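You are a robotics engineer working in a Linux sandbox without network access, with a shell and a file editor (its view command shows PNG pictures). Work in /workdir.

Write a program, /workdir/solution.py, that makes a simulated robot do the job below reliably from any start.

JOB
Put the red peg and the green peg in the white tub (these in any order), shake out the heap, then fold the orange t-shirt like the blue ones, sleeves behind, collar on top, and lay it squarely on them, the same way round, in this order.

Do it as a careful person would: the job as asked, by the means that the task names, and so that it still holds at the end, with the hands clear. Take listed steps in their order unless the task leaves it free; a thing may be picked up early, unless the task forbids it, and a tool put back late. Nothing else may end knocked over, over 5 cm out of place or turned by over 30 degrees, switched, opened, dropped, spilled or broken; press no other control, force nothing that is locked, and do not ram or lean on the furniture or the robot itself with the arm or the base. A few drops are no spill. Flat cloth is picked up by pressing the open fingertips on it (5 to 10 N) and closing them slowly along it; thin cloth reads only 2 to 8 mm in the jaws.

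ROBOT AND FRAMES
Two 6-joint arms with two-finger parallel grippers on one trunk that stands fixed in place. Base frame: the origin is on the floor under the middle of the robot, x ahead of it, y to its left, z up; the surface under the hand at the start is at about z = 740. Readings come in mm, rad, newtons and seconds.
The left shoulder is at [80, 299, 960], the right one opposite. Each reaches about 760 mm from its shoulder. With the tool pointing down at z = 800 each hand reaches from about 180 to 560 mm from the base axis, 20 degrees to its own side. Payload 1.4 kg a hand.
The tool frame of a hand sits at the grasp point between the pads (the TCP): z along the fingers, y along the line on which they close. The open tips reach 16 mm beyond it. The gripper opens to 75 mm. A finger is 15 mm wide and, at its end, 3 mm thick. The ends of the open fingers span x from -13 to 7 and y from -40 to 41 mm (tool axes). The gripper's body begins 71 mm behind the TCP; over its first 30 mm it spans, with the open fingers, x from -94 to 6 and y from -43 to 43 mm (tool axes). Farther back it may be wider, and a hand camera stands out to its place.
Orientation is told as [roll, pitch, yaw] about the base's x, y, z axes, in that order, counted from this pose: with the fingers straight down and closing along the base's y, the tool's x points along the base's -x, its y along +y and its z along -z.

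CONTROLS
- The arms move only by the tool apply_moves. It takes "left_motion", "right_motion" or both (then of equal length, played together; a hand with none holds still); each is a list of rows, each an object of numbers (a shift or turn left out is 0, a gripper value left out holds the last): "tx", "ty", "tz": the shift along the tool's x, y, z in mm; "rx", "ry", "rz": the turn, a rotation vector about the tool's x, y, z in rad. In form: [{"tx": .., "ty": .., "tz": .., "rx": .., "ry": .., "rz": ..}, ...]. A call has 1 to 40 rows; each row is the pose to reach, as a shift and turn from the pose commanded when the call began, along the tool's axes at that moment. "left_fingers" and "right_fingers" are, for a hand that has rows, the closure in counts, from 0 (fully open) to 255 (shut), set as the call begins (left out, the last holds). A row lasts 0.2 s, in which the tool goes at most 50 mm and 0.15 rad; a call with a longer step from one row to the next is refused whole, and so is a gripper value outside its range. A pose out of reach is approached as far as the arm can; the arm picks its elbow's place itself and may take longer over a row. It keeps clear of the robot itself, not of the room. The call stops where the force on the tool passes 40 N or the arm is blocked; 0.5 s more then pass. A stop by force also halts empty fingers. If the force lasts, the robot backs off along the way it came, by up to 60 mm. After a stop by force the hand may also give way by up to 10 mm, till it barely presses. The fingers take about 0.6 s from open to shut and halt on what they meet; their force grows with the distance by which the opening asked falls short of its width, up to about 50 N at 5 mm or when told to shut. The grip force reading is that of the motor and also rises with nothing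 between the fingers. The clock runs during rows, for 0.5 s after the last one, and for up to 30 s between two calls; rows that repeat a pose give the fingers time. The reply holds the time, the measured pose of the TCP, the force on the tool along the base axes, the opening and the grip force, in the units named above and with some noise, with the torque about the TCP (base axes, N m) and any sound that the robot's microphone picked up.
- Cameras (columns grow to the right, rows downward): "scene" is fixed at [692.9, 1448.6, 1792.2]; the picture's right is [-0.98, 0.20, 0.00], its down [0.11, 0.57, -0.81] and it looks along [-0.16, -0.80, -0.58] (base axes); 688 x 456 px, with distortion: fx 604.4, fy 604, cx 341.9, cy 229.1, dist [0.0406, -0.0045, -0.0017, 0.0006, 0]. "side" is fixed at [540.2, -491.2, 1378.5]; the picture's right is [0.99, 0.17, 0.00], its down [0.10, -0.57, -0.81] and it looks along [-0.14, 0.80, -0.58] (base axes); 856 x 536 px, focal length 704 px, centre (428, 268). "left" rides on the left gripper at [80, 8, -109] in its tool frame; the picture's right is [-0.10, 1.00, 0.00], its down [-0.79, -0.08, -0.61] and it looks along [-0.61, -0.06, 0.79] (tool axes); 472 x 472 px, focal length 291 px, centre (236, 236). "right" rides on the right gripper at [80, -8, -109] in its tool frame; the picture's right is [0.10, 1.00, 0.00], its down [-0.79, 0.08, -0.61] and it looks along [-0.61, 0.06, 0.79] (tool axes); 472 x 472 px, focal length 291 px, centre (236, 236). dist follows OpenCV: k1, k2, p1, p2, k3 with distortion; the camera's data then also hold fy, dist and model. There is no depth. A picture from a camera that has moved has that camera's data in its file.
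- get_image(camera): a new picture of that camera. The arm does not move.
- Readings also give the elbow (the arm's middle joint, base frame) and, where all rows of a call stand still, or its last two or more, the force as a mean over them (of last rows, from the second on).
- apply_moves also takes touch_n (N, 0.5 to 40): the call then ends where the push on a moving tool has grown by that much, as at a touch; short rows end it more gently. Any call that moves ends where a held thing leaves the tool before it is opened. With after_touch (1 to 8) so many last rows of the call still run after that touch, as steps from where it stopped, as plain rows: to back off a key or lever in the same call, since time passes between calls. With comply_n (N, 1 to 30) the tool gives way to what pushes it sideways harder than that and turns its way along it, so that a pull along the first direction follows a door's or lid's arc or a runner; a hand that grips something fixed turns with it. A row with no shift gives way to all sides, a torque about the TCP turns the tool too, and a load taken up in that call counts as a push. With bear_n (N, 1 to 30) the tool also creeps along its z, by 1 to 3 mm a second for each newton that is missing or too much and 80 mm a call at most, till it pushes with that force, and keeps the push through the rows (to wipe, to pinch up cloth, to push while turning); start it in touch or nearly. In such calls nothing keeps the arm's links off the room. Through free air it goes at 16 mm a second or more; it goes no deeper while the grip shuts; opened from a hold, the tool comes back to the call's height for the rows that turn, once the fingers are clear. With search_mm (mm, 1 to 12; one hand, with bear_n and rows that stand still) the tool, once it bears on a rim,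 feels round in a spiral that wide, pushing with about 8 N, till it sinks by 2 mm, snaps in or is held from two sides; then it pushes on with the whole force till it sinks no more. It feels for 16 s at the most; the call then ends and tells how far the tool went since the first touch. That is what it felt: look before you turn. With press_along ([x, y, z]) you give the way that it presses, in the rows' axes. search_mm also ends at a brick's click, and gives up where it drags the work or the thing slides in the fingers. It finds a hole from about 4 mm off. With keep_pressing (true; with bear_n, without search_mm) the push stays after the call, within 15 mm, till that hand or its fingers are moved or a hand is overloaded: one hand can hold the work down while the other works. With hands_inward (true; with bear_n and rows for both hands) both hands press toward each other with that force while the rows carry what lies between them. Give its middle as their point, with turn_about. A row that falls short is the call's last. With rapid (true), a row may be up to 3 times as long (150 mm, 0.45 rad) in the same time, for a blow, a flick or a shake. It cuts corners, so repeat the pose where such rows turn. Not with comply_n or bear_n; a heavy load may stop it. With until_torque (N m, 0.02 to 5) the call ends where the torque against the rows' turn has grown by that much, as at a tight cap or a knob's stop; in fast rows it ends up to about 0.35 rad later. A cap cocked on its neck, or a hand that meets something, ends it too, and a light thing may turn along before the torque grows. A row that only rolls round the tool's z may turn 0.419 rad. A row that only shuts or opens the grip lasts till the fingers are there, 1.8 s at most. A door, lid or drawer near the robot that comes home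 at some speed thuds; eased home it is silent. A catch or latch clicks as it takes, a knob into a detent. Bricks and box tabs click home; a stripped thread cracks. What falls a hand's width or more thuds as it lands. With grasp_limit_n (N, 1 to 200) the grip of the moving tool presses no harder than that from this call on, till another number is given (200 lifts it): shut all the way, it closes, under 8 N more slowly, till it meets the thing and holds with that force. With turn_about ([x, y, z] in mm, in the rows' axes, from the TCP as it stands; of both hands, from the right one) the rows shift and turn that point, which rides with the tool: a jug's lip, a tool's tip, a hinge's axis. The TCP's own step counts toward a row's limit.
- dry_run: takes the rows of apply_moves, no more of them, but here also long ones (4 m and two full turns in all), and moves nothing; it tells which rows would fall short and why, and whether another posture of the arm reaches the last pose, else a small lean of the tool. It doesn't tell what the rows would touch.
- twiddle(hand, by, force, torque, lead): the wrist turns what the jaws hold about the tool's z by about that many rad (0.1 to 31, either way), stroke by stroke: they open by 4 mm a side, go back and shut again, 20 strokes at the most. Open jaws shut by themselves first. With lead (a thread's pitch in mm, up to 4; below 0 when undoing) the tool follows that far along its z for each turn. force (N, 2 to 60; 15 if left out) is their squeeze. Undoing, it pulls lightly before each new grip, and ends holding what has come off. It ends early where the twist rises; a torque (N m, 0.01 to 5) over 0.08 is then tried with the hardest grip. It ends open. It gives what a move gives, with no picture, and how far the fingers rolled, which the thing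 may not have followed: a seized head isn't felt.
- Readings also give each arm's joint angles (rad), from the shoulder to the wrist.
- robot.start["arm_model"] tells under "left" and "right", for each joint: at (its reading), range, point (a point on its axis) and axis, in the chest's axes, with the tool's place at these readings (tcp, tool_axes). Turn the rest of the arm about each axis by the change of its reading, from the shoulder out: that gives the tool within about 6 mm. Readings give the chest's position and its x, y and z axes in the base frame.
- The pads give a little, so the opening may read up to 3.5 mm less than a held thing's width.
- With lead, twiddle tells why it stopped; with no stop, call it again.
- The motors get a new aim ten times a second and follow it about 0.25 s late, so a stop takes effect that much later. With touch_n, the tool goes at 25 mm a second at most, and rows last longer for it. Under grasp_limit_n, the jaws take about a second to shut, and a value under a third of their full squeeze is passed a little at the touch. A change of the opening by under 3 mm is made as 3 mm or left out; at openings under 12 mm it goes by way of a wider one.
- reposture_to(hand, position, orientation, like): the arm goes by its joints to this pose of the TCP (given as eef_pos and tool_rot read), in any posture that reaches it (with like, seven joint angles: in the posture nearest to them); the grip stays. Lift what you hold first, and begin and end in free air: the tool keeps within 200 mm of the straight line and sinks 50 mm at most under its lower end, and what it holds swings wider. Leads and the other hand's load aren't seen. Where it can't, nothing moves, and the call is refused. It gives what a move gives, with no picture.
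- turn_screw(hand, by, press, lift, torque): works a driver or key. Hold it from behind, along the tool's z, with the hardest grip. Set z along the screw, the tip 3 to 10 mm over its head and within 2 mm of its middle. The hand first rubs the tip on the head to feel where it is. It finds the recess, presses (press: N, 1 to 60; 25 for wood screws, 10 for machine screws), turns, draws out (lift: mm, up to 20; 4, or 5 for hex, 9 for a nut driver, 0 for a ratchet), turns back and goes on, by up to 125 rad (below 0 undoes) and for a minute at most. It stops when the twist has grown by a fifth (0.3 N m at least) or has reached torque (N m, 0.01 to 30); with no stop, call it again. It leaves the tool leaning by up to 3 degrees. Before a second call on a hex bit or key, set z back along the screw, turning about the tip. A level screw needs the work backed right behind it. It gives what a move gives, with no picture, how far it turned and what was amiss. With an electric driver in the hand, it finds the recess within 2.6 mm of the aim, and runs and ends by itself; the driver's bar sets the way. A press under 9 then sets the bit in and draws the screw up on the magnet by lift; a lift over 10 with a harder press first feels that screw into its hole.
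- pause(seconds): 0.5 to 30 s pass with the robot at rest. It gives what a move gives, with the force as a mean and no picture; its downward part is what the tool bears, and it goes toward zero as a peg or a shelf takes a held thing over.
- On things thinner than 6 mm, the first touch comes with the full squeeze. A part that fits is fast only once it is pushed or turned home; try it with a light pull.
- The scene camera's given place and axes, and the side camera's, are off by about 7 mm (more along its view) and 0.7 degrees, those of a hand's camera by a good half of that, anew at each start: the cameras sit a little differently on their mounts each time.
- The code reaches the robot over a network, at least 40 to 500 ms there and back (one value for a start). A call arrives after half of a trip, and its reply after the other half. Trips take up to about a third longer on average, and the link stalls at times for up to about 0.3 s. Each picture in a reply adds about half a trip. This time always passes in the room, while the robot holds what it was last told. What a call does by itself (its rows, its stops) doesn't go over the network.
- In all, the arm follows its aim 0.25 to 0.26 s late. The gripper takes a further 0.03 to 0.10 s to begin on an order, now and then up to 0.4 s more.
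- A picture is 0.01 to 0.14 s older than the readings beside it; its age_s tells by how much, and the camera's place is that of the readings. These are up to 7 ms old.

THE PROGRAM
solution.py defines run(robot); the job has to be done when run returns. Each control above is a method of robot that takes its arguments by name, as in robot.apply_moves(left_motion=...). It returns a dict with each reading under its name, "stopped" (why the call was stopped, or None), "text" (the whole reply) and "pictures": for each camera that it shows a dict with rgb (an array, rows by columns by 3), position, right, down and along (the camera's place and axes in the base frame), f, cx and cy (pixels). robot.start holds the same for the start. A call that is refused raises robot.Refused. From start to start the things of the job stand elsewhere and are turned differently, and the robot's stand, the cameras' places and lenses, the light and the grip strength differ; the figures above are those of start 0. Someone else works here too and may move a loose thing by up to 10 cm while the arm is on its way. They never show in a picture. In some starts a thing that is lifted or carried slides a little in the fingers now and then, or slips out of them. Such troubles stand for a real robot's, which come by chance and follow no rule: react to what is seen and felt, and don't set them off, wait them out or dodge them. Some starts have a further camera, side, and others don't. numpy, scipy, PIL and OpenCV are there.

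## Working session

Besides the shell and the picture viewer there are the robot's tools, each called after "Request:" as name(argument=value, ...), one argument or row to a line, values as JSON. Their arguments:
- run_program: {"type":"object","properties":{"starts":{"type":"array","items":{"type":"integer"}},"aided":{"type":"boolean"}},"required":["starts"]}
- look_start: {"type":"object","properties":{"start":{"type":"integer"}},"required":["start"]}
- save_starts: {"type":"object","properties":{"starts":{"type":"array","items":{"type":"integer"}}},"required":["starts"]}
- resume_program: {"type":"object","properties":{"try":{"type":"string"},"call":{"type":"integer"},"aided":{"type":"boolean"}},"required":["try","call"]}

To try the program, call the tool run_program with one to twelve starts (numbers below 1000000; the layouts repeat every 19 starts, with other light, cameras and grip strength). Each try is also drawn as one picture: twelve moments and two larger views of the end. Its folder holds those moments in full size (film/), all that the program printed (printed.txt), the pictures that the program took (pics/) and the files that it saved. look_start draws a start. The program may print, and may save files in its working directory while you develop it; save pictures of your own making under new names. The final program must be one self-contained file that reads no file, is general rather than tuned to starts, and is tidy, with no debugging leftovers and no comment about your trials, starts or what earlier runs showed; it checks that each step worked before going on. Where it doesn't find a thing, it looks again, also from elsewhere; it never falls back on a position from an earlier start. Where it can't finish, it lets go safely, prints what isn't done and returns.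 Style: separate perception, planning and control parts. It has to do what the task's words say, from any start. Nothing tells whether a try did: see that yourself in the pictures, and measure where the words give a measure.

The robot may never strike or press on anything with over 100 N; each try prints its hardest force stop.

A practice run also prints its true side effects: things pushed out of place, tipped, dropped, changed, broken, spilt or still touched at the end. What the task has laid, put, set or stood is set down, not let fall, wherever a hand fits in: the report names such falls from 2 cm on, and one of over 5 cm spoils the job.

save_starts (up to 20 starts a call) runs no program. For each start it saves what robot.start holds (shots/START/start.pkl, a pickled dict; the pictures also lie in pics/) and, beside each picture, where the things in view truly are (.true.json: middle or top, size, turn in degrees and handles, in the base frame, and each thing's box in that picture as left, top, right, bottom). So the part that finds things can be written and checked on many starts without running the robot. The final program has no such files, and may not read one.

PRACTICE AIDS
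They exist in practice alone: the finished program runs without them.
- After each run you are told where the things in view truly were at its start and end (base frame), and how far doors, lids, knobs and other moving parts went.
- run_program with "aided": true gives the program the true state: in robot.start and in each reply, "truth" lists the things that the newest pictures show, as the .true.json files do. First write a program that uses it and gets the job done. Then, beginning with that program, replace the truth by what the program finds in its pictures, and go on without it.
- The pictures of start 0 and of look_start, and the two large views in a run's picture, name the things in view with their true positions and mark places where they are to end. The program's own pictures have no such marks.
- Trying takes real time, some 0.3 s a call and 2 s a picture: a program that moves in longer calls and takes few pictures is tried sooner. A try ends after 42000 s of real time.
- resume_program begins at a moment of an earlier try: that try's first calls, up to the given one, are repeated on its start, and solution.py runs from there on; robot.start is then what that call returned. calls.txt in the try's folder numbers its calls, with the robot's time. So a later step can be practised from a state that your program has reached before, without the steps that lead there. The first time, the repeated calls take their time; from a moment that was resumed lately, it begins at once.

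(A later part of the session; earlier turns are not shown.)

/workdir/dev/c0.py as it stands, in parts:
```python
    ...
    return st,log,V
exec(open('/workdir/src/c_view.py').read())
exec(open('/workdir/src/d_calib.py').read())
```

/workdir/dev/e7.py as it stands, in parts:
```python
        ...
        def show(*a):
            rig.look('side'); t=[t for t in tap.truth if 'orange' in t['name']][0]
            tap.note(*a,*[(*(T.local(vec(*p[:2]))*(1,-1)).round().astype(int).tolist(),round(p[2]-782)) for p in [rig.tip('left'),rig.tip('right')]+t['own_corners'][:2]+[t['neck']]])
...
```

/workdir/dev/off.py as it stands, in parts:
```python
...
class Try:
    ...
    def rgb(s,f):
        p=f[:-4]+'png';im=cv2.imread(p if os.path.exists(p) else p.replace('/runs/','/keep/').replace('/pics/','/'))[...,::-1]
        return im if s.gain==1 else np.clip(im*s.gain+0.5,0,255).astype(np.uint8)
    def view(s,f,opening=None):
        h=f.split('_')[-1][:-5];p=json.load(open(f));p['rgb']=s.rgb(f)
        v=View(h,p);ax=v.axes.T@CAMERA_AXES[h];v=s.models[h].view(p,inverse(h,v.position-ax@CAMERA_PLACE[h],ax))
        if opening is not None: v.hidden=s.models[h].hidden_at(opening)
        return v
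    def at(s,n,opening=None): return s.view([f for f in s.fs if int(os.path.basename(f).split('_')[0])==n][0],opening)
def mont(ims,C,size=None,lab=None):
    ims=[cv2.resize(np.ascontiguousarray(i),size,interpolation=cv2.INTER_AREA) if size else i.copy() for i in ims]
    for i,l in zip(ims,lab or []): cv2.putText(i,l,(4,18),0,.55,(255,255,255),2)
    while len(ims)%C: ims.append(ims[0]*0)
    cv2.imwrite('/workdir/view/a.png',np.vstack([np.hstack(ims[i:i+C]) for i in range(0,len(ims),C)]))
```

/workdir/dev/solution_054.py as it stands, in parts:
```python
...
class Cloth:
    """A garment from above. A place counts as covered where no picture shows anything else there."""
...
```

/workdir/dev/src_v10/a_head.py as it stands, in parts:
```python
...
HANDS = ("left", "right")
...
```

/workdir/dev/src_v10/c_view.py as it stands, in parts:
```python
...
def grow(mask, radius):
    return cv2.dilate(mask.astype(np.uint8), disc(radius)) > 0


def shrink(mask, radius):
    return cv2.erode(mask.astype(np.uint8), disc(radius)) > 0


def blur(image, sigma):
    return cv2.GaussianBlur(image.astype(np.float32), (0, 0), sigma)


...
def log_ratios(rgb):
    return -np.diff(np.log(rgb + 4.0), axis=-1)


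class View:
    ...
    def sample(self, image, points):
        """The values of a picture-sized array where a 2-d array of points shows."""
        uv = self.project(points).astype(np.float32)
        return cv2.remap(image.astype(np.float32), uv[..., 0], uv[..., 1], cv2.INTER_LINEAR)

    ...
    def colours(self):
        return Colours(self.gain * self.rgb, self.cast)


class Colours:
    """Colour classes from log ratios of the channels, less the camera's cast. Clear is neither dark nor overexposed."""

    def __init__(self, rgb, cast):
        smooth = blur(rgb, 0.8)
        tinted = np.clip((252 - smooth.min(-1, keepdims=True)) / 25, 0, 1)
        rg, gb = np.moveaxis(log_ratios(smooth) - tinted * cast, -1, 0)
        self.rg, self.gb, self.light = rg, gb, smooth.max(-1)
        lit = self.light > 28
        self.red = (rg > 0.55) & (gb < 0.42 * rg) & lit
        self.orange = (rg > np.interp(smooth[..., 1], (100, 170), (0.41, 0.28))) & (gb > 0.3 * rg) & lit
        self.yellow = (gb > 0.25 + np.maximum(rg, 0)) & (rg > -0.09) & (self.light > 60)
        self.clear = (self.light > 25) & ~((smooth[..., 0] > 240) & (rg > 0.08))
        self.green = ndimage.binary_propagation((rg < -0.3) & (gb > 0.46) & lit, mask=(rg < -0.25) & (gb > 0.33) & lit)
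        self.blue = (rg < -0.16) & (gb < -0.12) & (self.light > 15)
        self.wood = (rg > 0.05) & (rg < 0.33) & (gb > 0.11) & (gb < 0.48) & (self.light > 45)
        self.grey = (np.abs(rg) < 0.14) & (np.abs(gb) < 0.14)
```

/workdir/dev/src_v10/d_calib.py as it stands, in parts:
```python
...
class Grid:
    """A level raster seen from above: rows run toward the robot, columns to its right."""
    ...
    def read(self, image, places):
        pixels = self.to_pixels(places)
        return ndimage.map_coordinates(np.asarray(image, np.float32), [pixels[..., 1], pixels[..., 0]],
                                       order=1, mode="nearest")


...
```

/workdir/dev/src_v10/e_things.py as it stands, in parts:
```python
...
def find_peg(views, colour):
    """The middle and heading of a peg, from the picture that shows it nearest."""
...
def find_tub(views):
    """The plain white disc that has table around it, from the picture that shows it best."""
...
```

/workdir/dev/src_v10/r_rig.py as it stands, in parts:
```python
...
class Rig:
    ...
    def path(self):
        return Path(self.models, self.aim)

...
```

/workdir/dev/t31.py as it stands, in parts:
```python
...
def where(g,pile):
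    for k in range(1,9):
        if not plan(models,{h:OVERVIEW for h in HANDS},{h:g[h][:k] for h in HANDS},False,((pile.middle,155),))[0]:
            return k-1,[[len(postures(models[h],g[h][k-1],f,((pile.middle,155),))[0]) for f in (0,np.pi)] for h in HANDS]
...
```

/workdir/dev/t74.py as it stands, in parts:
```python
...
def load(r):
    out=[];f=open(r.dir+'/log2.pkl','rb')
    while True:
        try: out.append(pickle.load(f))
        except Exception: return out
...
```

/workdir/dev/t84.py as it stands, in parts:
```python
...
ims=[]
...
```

View /workdir/view/b.png

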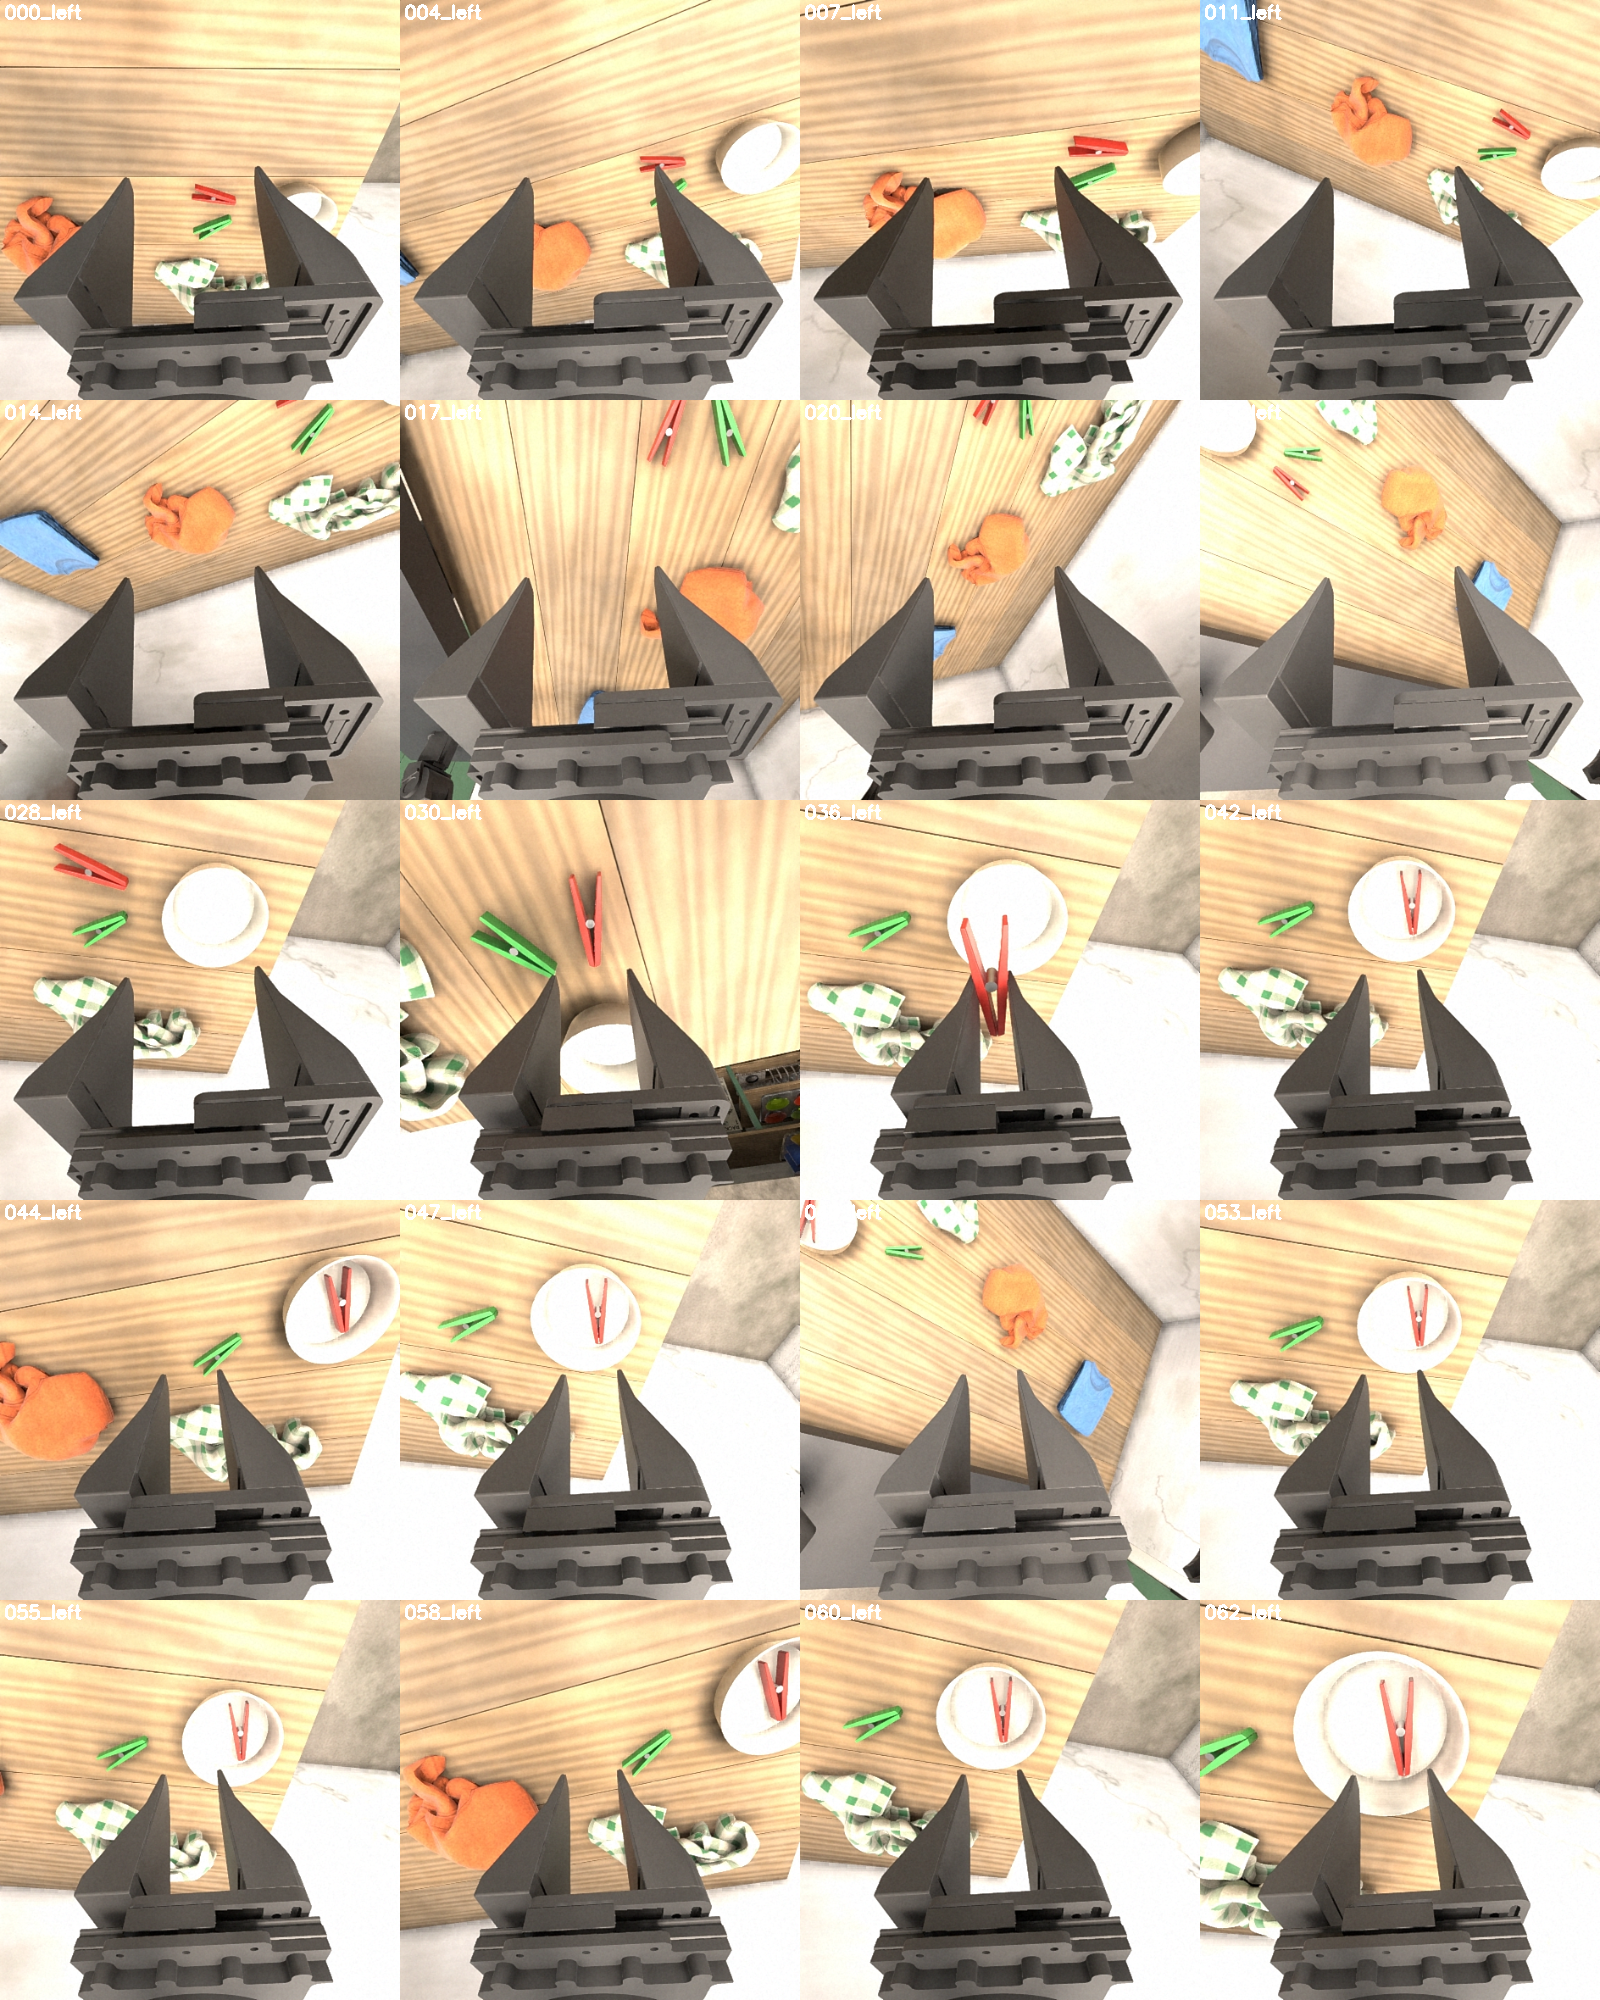

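View /workdir/view/a.png

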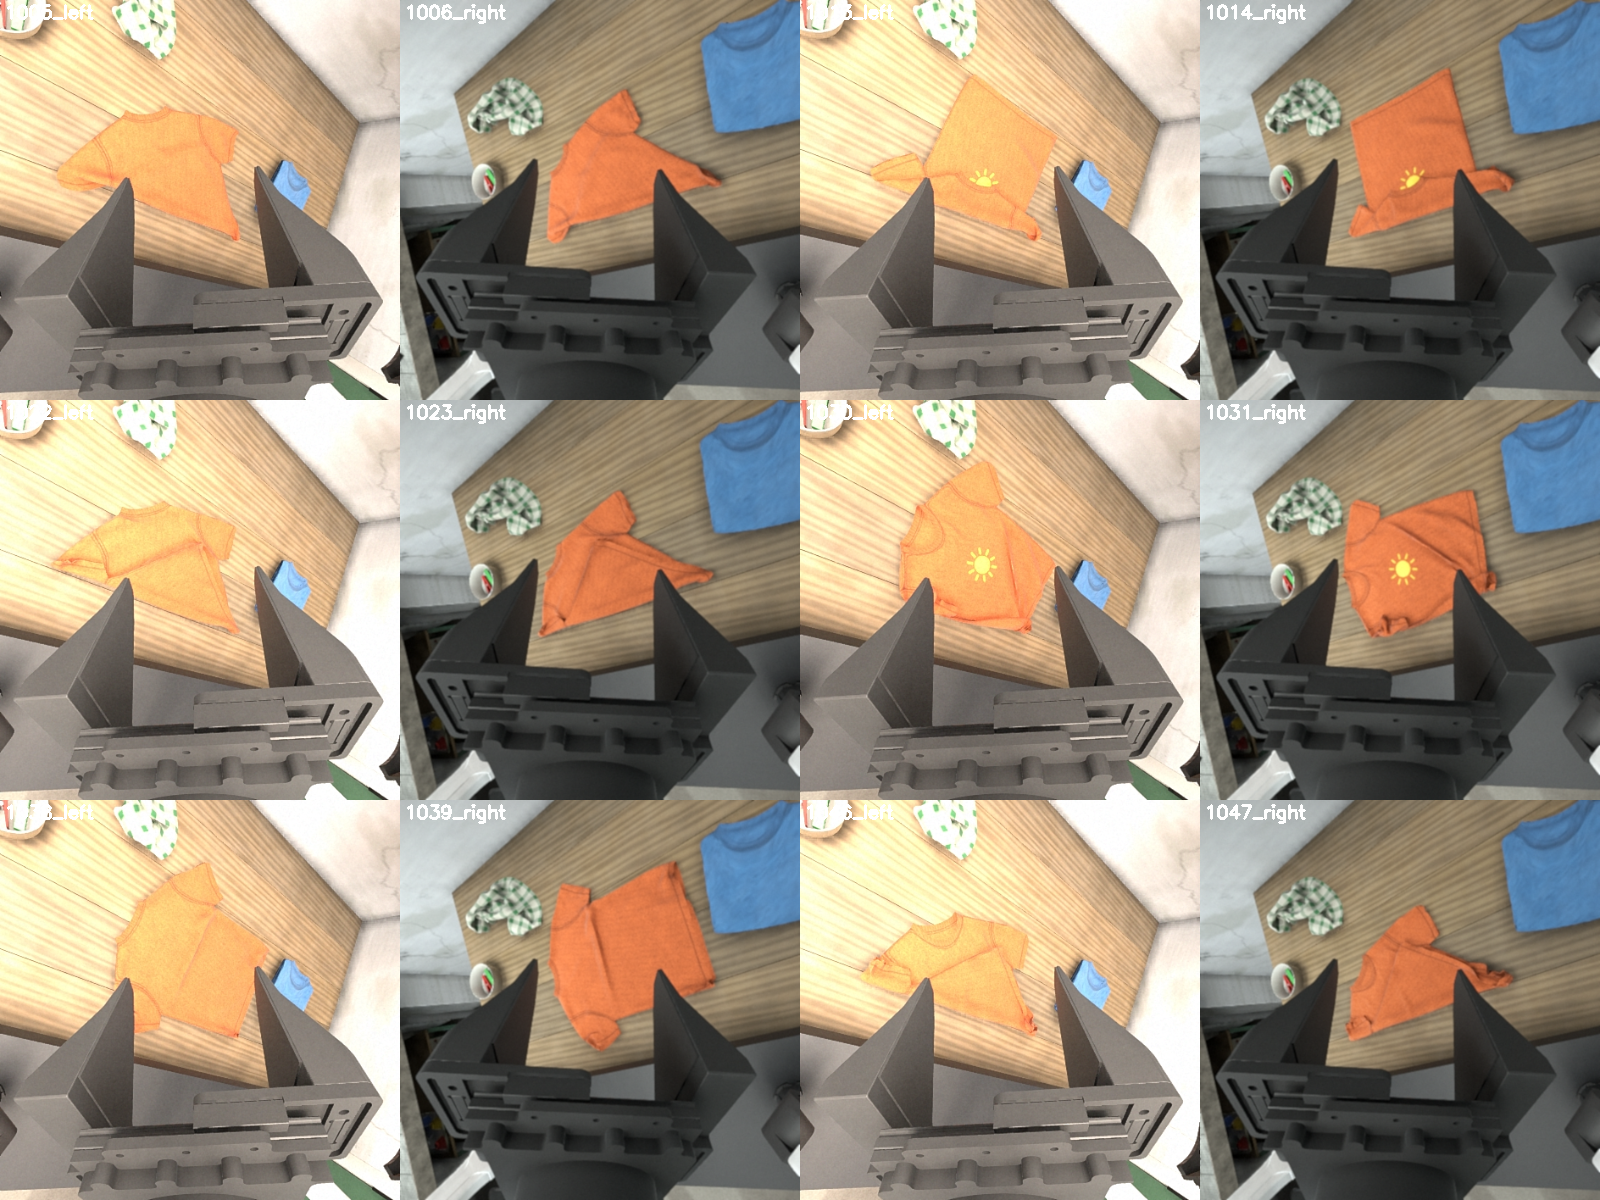

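```bash
cd /workdir && cat dev/t97.py | head -40; cat > dev/t104.py <<'EOF'
# colours of wood / orange / print in a bright camera, labelled by the other camera
exec(open('/workdir/dev/off.py').read())
num=lambda f:int(os.path.basename(f).split('_')[0])
def pairs(t):
    for a,b in zip(t.fs[16:],t.fs[17:]):
        if 'left' in os.path.basename(a) and 'right' in os.path.basename(b) and num(b)==num(a)+1: yield a,b
def level(name):
    t=Try(name);P=list(pairs(t));o=[]
    for k in (0,1):
        o.append(np.mean([(t.rgb(p[k])[:300,:,0]>248).mean() for p in P[::max(len(P)//4,1)]]))
    return name,o
if __name__=='__main__':
    names=[os.path.basename(d) for d in sorted(glob.glob('/workdir/keep/*')) if int(os.path.basename(d)[:3])>=41]
    with Pool(2) as p: R=p.map(level,names)
    L=sorted([(o[k],n,HANDS[k]) for n,o in R for k in (0,1)])[::-1]
    for l in L[:24]: print('%.2f %s %s'%l)
EOF
time TAG=b python3 dev/t104.py
```

```text
# all surveys of kept runs: store cloth for replanning, and the distance to the pile
exec(open('/workdir/dev/off.py').read())
num=lambda f:int(os.path.basename(f).split('_')[0])
def one(name):
    t=Try(name);pile=None;out=[]
    for a,b in zip(t.fs[16:],t.fs[17:]):
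        if pile is None and 'right' in os.path.basename(a): pile=find_pile([t.view(a)])
        if pile and 'left' in os.path.basename(a) and 'right' in os.path.basename(b) and num(b)==num(a)+1:
            V=[t.view(a,75),t.view(b,75)]
            try: c=Cloth(V)
            except Trouble: continue
            d=pile.outside(c.outline)
            out.append((name,num(a),c.area,c.outline_seen,d.min(),c.outline[d.argmin()],pile.middle,pile.angle,pile.size))
    return out
if __name__=='__main__':
    names=[os.path.basename(d) for a in sys.argv[1:] for d in sorted(glob.glob('/workdir/keep/%s_start*'%a))]
    R=[r for o in Pool(2).imap(one,names) for r in o];pickle.dump(R,open('/workdir/dev/surveys.pkl','wb'))
    R=[r for r in R if r[3]>0.8 and r[4]>-60]
    d=np.array([r[4] for r in R]);print(len(d),np.histogram(d,[-60,-20,-10,0,10,20,30,40,50,70,100,500]))
    for r in R:
        if r[4]<8: print(r[0],r[1],int(r[2]/100),'%.0f'%r[4],r[5].round())
0.53 054_start194 left
0.20 053_start1061 right
0.20 053_start1141 left
0.19 054_start197 right
0.15 053_start1159 right
0.15 053_start1102 left
0.13 042_start149 right
0.10 053_start1031 right
0.10 041_start151 left
0.08 053_start1020 left
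0.08 042_start159 left
0.08 042_start159 right
0.08 041_start138 right
0.07 041_start137 right
0.07 044_start185 right
0.07 054_start199 right
0.07 044_start184 right
0.06 043_start167 right
0.06 053_start187 right
0.06 054_start197 left
0.06 041_start133 right
0.05 043_start173 right
0.05 043_start166 right
0.05 043_start173 left
real	1m54.709s
user	2m56.998s
sys	0m4.327s
```

```bash
cd /workdir && cat > dev/t105.py <<'EOF'
exec(open('/workdir/dev/t104.py').read().split("def level")[0])
g=Grid((220,720),(-300,330),3.,745.)
out={}
for name,k in [('054_start194',0),('053_start1061',1),('053_start1141',0),('054_start197',1),('053_start1159',1),('053_start1102',0),('042_start149',1),('053_start1020',0)]:
    t=Try(name);P=list(pairs(t));D={'wood':[],'orange':[],'print':[]}
    for p in P[::max(len(P)//40,1)]:
        V=[t.view(f,75) for f in p];b,o=V[k],V[1-k];c=o.colours()
        ok=(b.sample(~grow(b.hidden,5),g.points)>.99)&(o.sample(~grow(o.hidden,5),g.points)>.99)
        S=lambda m:o.sample(m,g.points)>.5
        if (S(c.orange)&ok).sum()*9<50e3: continue
        rgb=b.sample(blur(b.rgb,0.8),g.points)
        D['wood'].append(rgb[ok&shrink(S(c.wood),9)][::7]);D['orange'].append(rgb[ok&shrink(S(c.orange&~c.yellow),4)][::3]);D['print'].append(rgb[ok&shrink(S(c.yellow),3)])
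    out[name]=({k:np.vstack(v) for k,v in D.items()},b.cast,b.gain)
pickle.dump(out,open('/tmp/t105.pkl','wb'))
EOF
TAG=b python3 dev/t105.py; cat > dev/t106.py <<'EOF'
exec(open('/workdir/dev/off.py').read())
out=pickle.load(open('/tmp/t105.pkl','rb'));ims=[];lab=[]
for which in (0,1):
  for name,(D,cast,gain) in out.items():
    im=np.full((400,400,3),40,np.uint8)
    for y in np.arange(0,1.3,.1): cv2.line(im,(0,int(370-y*290)),(400,int(370-y*290)),(110,110,110) if round(y*10)%5==0 else (65,65,65),1)
    for G in (50,100,150,200,250): cv2.line(im,(int(G*1.5),0),(int(G*1.5),400),(65,65,65),1)
    for k,col in (('wood',(200,200,120)),('orange',(0,110,255)),('print',(0,255,255))):
        x=D[k][:,1]*1.5;y=370-(log_ratios(D[k])-cast)[:,which]*290
        im[np.clip(y,0,399).astype(int),x.astype(int)]=col
    ims.append(im);lab.append('%s %s %s'%(name[9:],'rg gb'.split()[which],cast.round(2)))
mont(ims,4,None,lab)
EOF
python3 dev/t106.py
```

```text
(no output)
```

View /workdir/view/a.png

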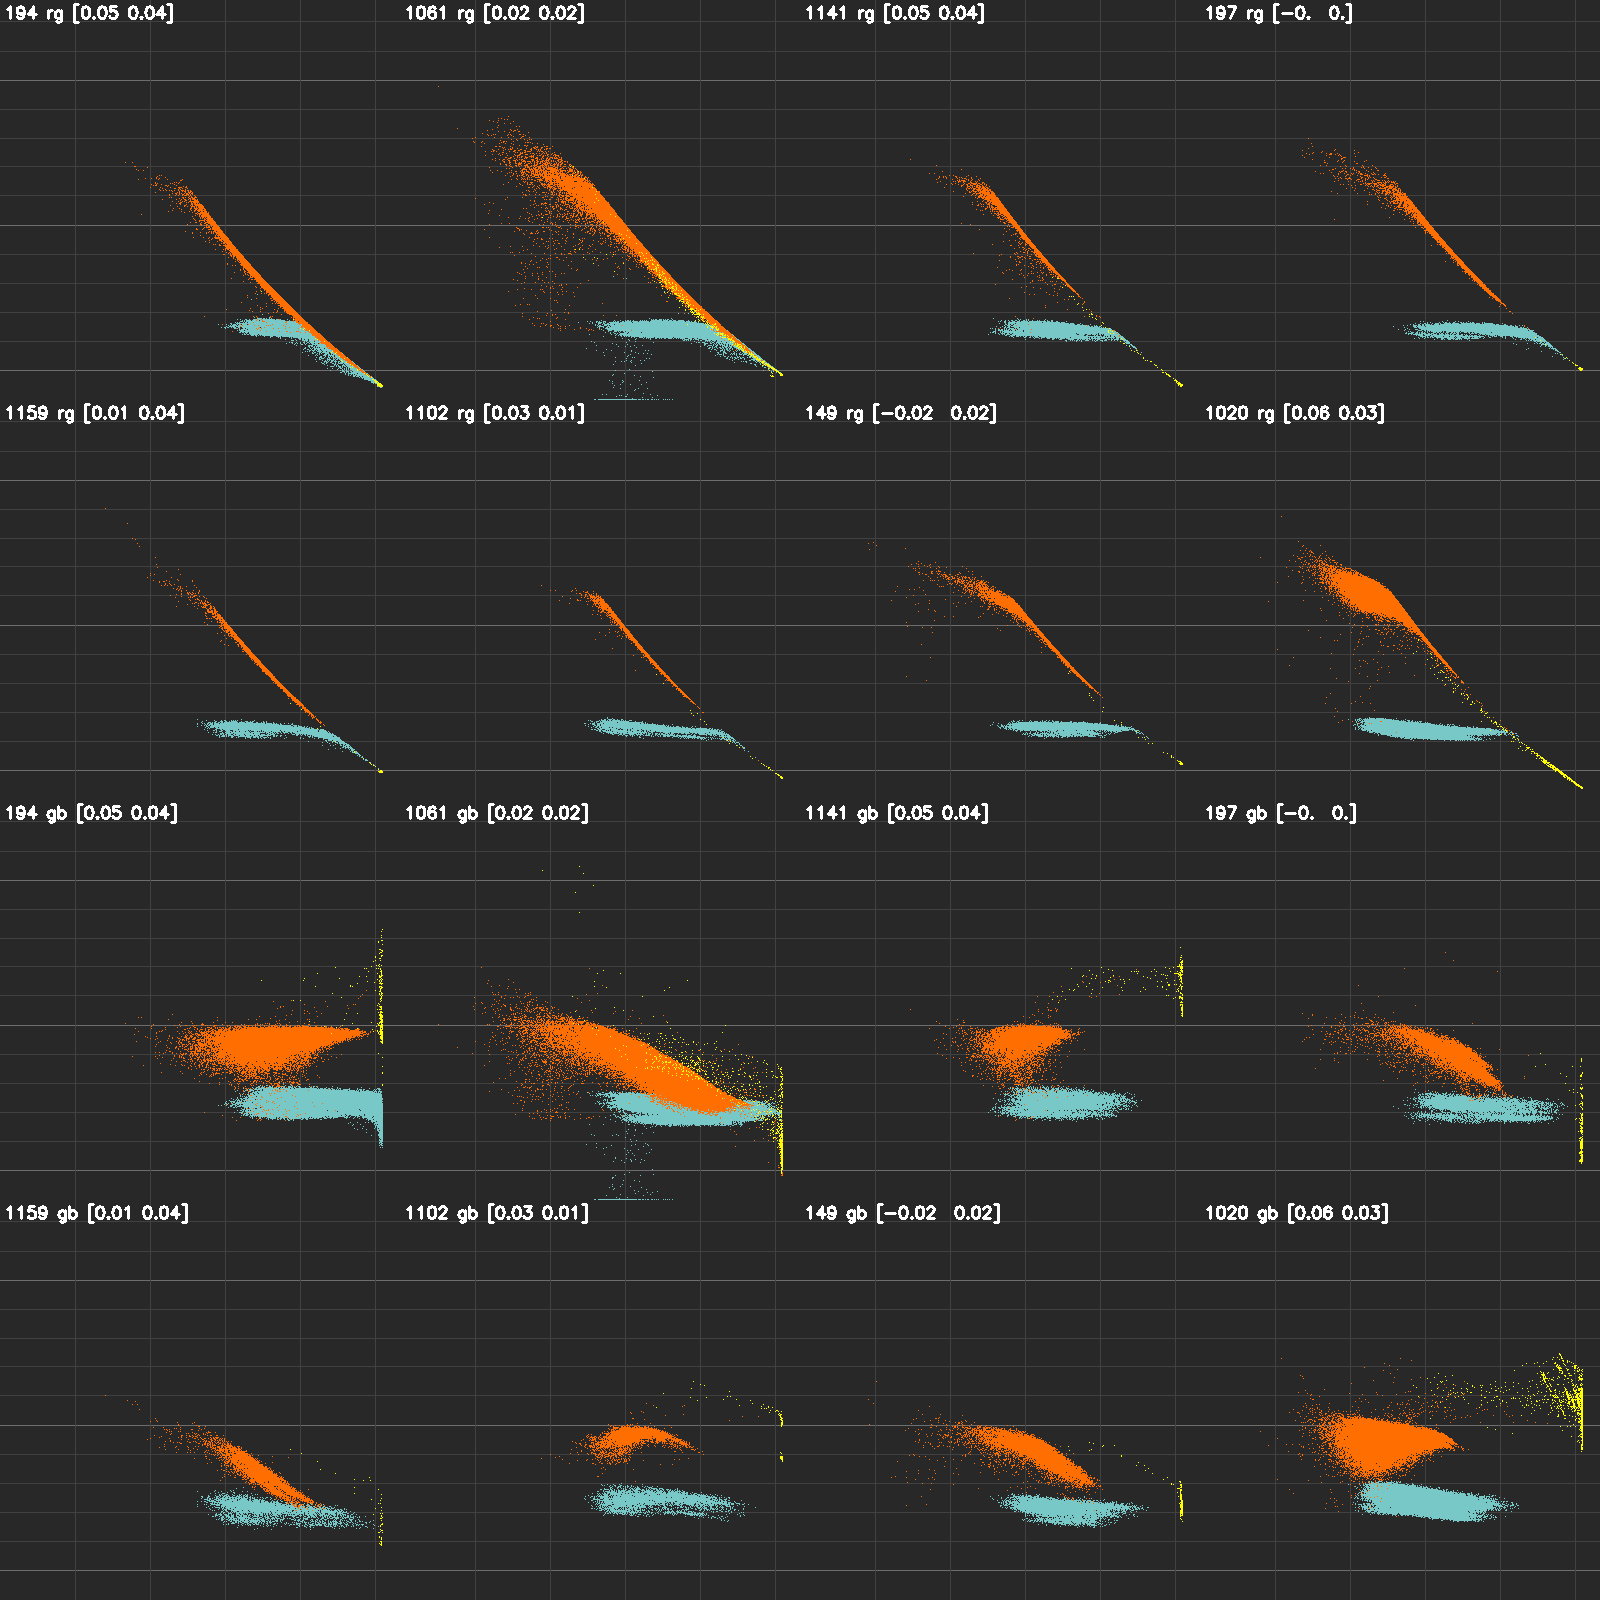

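```bash
cd /workdir && cp -r src dev/src_v11 && cat dev/t88.py | head -50; cat > dev/t107.py <<'EOF'
# class maps
exec(open('/workdir/dev/off.py').read())
t=Try(sys.argv[1]);ims=[];lab=[]
for n in map(int,sys.argv[2:]):
    v=t.at(n);c=v.colours();im=np.zeros_like(v.rgb)
    for m,col in ((c.wood,(90,70,40)),(c.grey,(160,160,160)),(c.blue,(0,0,255)),(c.orange,(255,128,0)),(c.yellow,(255,255,0)),(c.red,(255,0,0)),(c.green,(0,255,0)),(v.hidden,(20,20,50))): im[m]=col
    ims+=[v.rgb[...,::-1],im[...,::-1]];lab+=[str(n),'tub %d r %d g %d'%(find_tub([v]) is not None,find_peg([v],'red') is not None,find_peg([v],'green') is not None)]
mont(ims,4,None,lab)
EOF
TAG=b python3 dev/t107.py 054_start194 36 42 47 60 1022 1030; cat runs/054_start194/printed.txt | sort | uniq -c
```

```text
# margins of the tub finder on the close looks
exec(open('/workdir/dev/off.py').read())
grid = Grid((200, 780), (-100, 680), 2.0, TABLE_Z + TUB_HEIGHT)
radius = np.hypot(*np.mgrid[-38:39, -38:39]) * grid.step
inside, ring = radius < TUB_RADIUS, (radius > TUB_RADIUS) & (radius < TUB_RADIUS + 14)
share=lambda mask, kernel: cv2.filter2D(mask, -1, (kernel / kernel.sum()).astype(np.float32), borderType=cv2.BORDER_CONSTANT)
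def marks(view):
    colours, free = view.colours(), ~view.hidden
    pegs = grow(colours.red | colours.green, 3)
    pale = colours.grey & (colours.light > 70) & ~pegs
    tint = np.clip(colours.rg, -0.3, 0.06) * ~pegs
    patterned = (np.abs(tint - blur(tint, 3) / (blur(~pegs, 3) + 1e-6)) > 0.03) & ~pegs
    layers = (free, pale, pegs, colours.wood & ~pale, patterned)
    seen, *inner, wood, pattern = (view.sample(mask & free, grid.points) for mask in layers)
    shown = share(seen, inside)
    white, pegged, pattern = (share(mask, inside) / (shown + 0.02) for mask in (*inner, pattern))
    framed = share(wood, ring) / (share(seen, ring) + 0.02)
    near=(np.linalg.norm(grid.points[...,:2]-view.on_level([(236,140)],785)[0,:2],axis=-1)<80)&(shown>.8);k=np.unravel_index(((2*(white+pegged)+framed)*near).argmax(),near.shape)
    return [a[k] for a in (shown,white,white+pegged,pattern,framed)]
def one(d):
    t=Try(d);return t.name,np.array([marks(t.view(t.fs[16+i],o)) for i,o in ((0,75),(2,20),(3,32),(5,20),(6,32))[:2 if d.endswith('044_start187') else 5]]),[round(m.gain,2) for m in t.models.values()]
if __name__=='__main__':
    R=Pool(4).map(one,[d for a in sys.argv[1:] for d in sorted(glob.glob('/workdir/runs/%s_start*'%a))])
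    for i,(n,s) in enumerate((('shown>.85',1),('white>.45',1),('sum>.75',1),('pattern<.11',-1),('framed>.6',1))):
        o=sorted((((s*M[:,i]).min()*s,name[-4:],(s*M[:,i]).argmin()) for name,M,_ in R),reverse=s<0);print(n,'med %.2f'%o[len(o)//2][0],' '.join('%s/%d:%.2f'%(b,c,a) for a,b,c in o[:6]))
    print([(n,M.round(2).tolist(),g) for n,M,g in R if n.endswith('187')])
      1 Not done: folding the t-shirt onto the pile (the t-shirt did not come to lie flat).
      1 Setback with the t-shirt: stopped in row 11 (right hand): the held thing left the tool; the commanded pose is now the measured one.
     11 Setback with the t-shirt: the cloth is not between the fingers.
```

View /workdir/view/a.png

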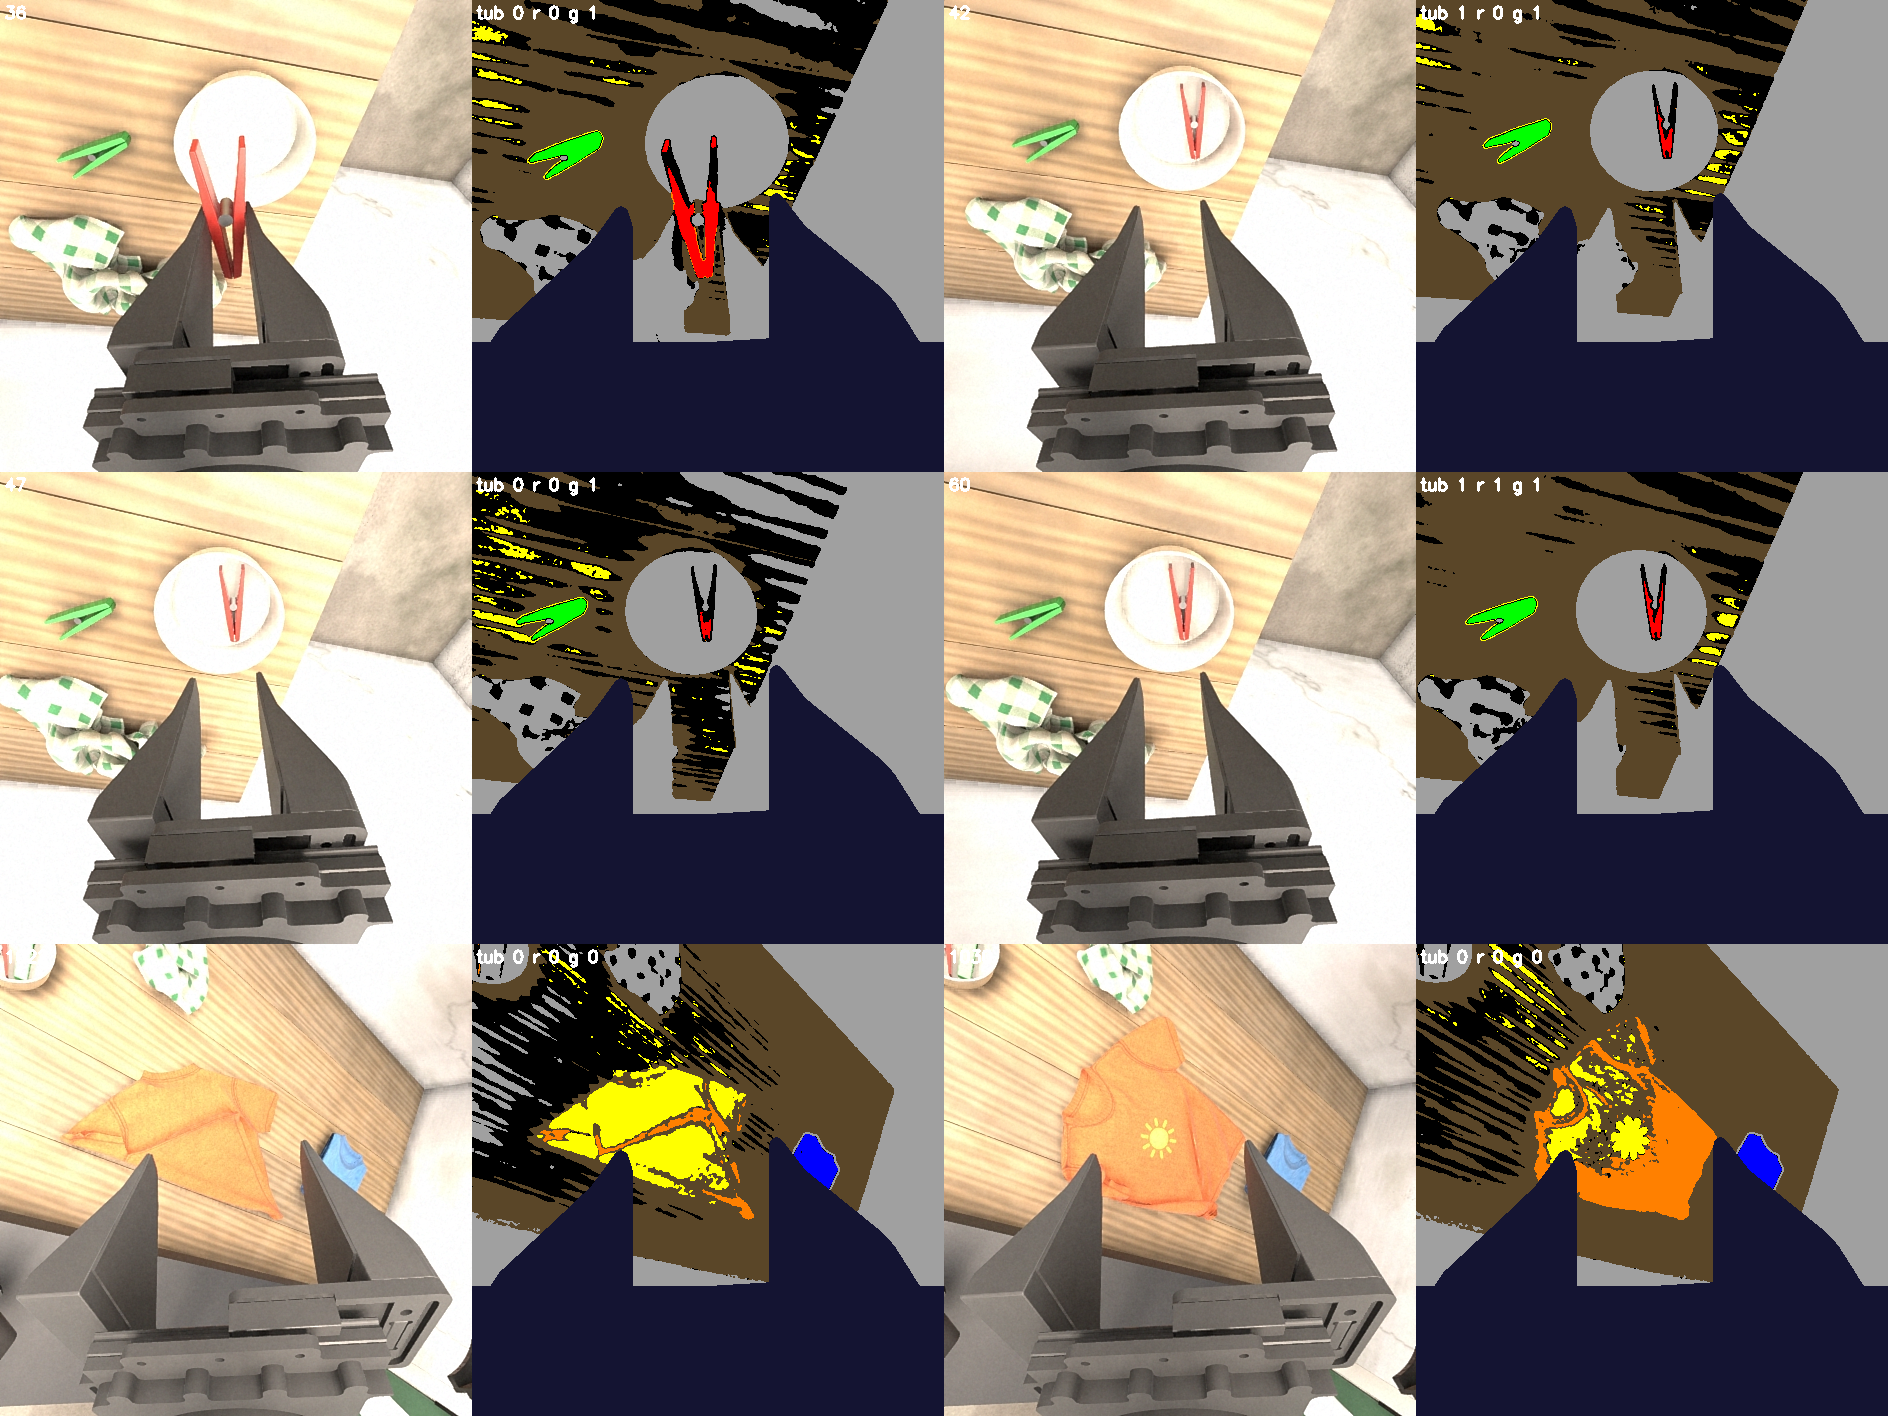

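```bash
cd /workdir && cat dev/ed.py; cat dev/v21.py; python3 - <<'EOF'
exec(open('/workdir/dev/ed.py').read())
s=open('src/c_view.py').read()
i=s.index('class Colours:')
s=s[:i]+'''class Colours:
    """Colour classes from log ratios of the channels, less the camera's cast.

    Where the red channel is clipped, green against blue tells the shirt from the table, and the print is what
    outshines the shirt. Clear is where the shirt would surely show."""

    def __init__(self, rgb, cast):
        smooth = blur(rgb, 0.8)
        tinted = np.clip((252 - smooth.min(-1, keepdims=True)) / 25, 0, 1)
        rg, gb = np.moveaxis(log_ratios(smooth) - tinted * cast, -1, 0)
        self.rg, self.light, shade = rg, smooth.max(-1), smooth[..., 1]
        lit, clipped, self.glaring = self.light > 28, smooth[..., 0] > 240, shade > 247
        orange = (rg > np.interp(shade, (100, 170), (0.41, 0.28))) & (gb > 0.3 * rg) & lit
        bleached = clipped & (gb > 0.36)
        usual = np.median(np.r_[shade[orange | bleached], 0])
        outshining = (shade > 1.45 * usual) | (gb > np.where(self.glaring, 0.36, 0.54))
        self.yellow = (gb > 0.25 + np.maximum(rg, 0)) & (rg > -0.09) & (self.light > 60) & (outshining | ~clipped)
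        self.orange = orange | (bleached & ~self.yellow)
        self.red = (rg > np.interp(shade, (110, 170), (0.55, 0.25))) & (gb < 0.42 * rg) & lit
        self.green = ndimage.binary_propagation((rg < -0.3) & (gb > 0.46) & lit, mask=(rg < -0.25) & (gb > 0.33) & lit)
        self.blue = (rg < -0.16) & (gb < -0.12) & (self.light > 15)
        self.wood = ((rg > 0.05) | clipped) & (rg < 0.33) & (gb > 0.11) & (gb < 0.48) & (self.light > 45) & ~bleached
        self.grey = (np.abs(rg) < 0.14) & (np.abs(gb) < 0.14)
        self.clear = (self.light > 25) & ~(clipped & (rg > 0.08))
'''
open('src/c_view.py','w').write(s)
EOF
grep -n "\.gb\b" src/*.py
cat > dev/t108.py <<'EOF'
# regression data of the cloth finder: pair and single views
exec(open('/workdir/dev/t104.py').read().split("def level")[0])
BRIGHT='194 1061 1141 197 1159 1102 149 1031 151 1020 159 138'.split()
def sm(V):
    try: c=Cloth(V);return c.area,c.outline_seen,c.print_place,c.outline[::4].astype(np.float32)
    except Trouble: return None
def one(name):
    cv2.setNumThreads(1)
    t=Try(name);P=list(pairs(t));o={}
    n=name.split('start')[1]
    for p in P[::max(len(P)//(40 if n in('194','1061') else 14 if n in BRIGHT else 5),1)]:
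        V=[t.view(f,75) for f in p]
        for v in V: v.colours=functools.cache(v.colours)
        o[name,num(p[0])]=[sm(V),sm(V[:1]),sm(V[1:])]
    return o
if __name__=='__main__':
    names=[os.path.basename(d) for d in sorted(glob.glob('/workdir/keep/*')) if int(os.path.basename(d)[:3])>=41]
    if len(sys.argv)>2: names=[n for n in names if n.split('start')[1] in BRIGHT]
    R={}
    with Pool(2) as p:
        for o in p.imap(one,names): R.update(o)
    pickle.dump(R,open('/tmp/t108_%s.pkl'%sys.argv[1],'wb'));print(len(R))
EOF
time TAG=b SRC=dev/solution_054.py python3 dev/t108.py old; time TAG=b python3 dev/t108.py new; TAG=b python3 dev/t107.py 054_start194 36 42 47 60 1022 1030
```

```text
def sub(f,*pairs):
    p='/workdir/'+f;s=open(p).read()
    for a,b in zip(pairs[::2],pairs[1::2]):
        assert s.count(a)==1,(f,s.count(a),a)
        s=s.replace(a,b)
    open(p,'w').write(s)
def between(f,a,b,new):
    p='/workdir/'+f;s=open(p).read();i=s.index(a);j=s.index(b,i+1) if b else len(s)
    open(p,'w').write(s[:i]+new+s[j:])
# clean build: rebuild the calibration from the pictures, then measure every inspected packet
import sys,glob,json,os
from multiprocessing import Pool
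exec(''.join(open(f).read() for f in sorted(glob.glob('/workdir/src/*.py'))))
def one(d):
    models={h:ArmModel(h) for h in HANDS}
    fs=[f for f in sorted(glob.glob(d+'/pics/*.json'),key=lambda f:(int(os.path.basename(f).split('_')[0]),f)) if f.endswith(('_left.json','_right.json'))]
    def view(f,opening=None):
        h=f.split('_')[-1][:-5];p=json.load(open(f));p['rgb']=cv2.imread(f.replace('/runs/','/keep/').replace('/pics/','/')[:-4]+'png')[...,::-1]
        v=View(h,p);ax=v.axes.T@CAMERA_AXES[h];v=models[h].view(p,inverse(h,v.position-ax@CAMERA_PLACE[h],ax))
        if opening is not None: v.hidden=models[h].hidden_at(opening)
        return v
    Calibration(models,[view(f) for f in fs[:16]]).run()
    J=[json.load(open(f)) for f in fs]
    across=[i for i,j in enumerate(J) if j['along'][2]>-0.35 and 'left' in os.path.basename(fs[i])]
    out=[];ims=[]
    for i in across:
        pile=next(p for p in (find_pile([view(fs[k])]) for k in range(i-3,15,-1) if 'right' in os.path.basename(fs[k]) and 'right' in os.path.basename(fs[k-1])) if p)
        V=[view(fs[i+1],0),view(fs[i+2],75)];c=Cloth(V,z=PILE_Z+11);fl=packet_flaws(c,pile);fl['hump']=(packet_top(view(fs[i]),pile)-PILE_Z-30)/20
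        lo,hi=np.percentile(pile.local(c.outline),[1,99],axis=0)
        out.append('%s pile %s %d | sides %4.0f %4.0f collar %4.0f fold %4.0f | '%(d[-3:],pile.middle.round(),np.degrees(wrap(pile.collar_heading)),-lo[0]-pile.size[0]/2,hi[0]-pile.size[0]/2,-lo[1]-pile.size[1]/2,hi[1]-pile.size[1]/2)+' '.join('%s%.2f'%(k[0],v) for k,v in fl.items()))
        R=150;u=np.arange(-R,R,1.0);pts=pile.place(np.dstack(np.meshgrid(u,u)));P=np.dstack([pts,np.full(pts.shape[:2],793)])
        im=V[1].sample(V[1].rgb,P);m=V[1].sample(V[1].hidden,P)>0.1;im[m]=V[0].sample(V[0].rgb,P)[m];im=im[...,::-1].astype(np.uint8).copy()
        cv2.rectangle(im,(int(R-94.5),int(R-114.5)),(int(R+94.5),int(R+114.5)),(0,255,0),1);cv2.putText(im,'%s.%d'%(d.split('start')[-1],len(ims)),(4,18),0,.55,(255,255,255),2);ims.append(im)
    return out,ims
if __name__=='__main__':
    res=Pool(4).map(one,sorted(glob.glob('/workdir/runs/%s_start*'%sys.argv[1])))
    res=[r for r in res if r[0]]
    for out,_ in res: print('\n'.join(out),'*')
    ims=[i for _,l in res for i in (l if sys.argv[2:] else l[-1:])];C=6 if sys.argv[2:] else 4
    while len(ims)%C: ims.append(ims[0]*0)
    cv2.imwrite('/workdir/view/a.png',np.vstack([np.hstack(ims[i:i+C]) for i in range(0,len(ims),C)]))
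Still running in the background as job /tmp/bash_jobs.1000/f052d934dc6a (pid 11604).
```

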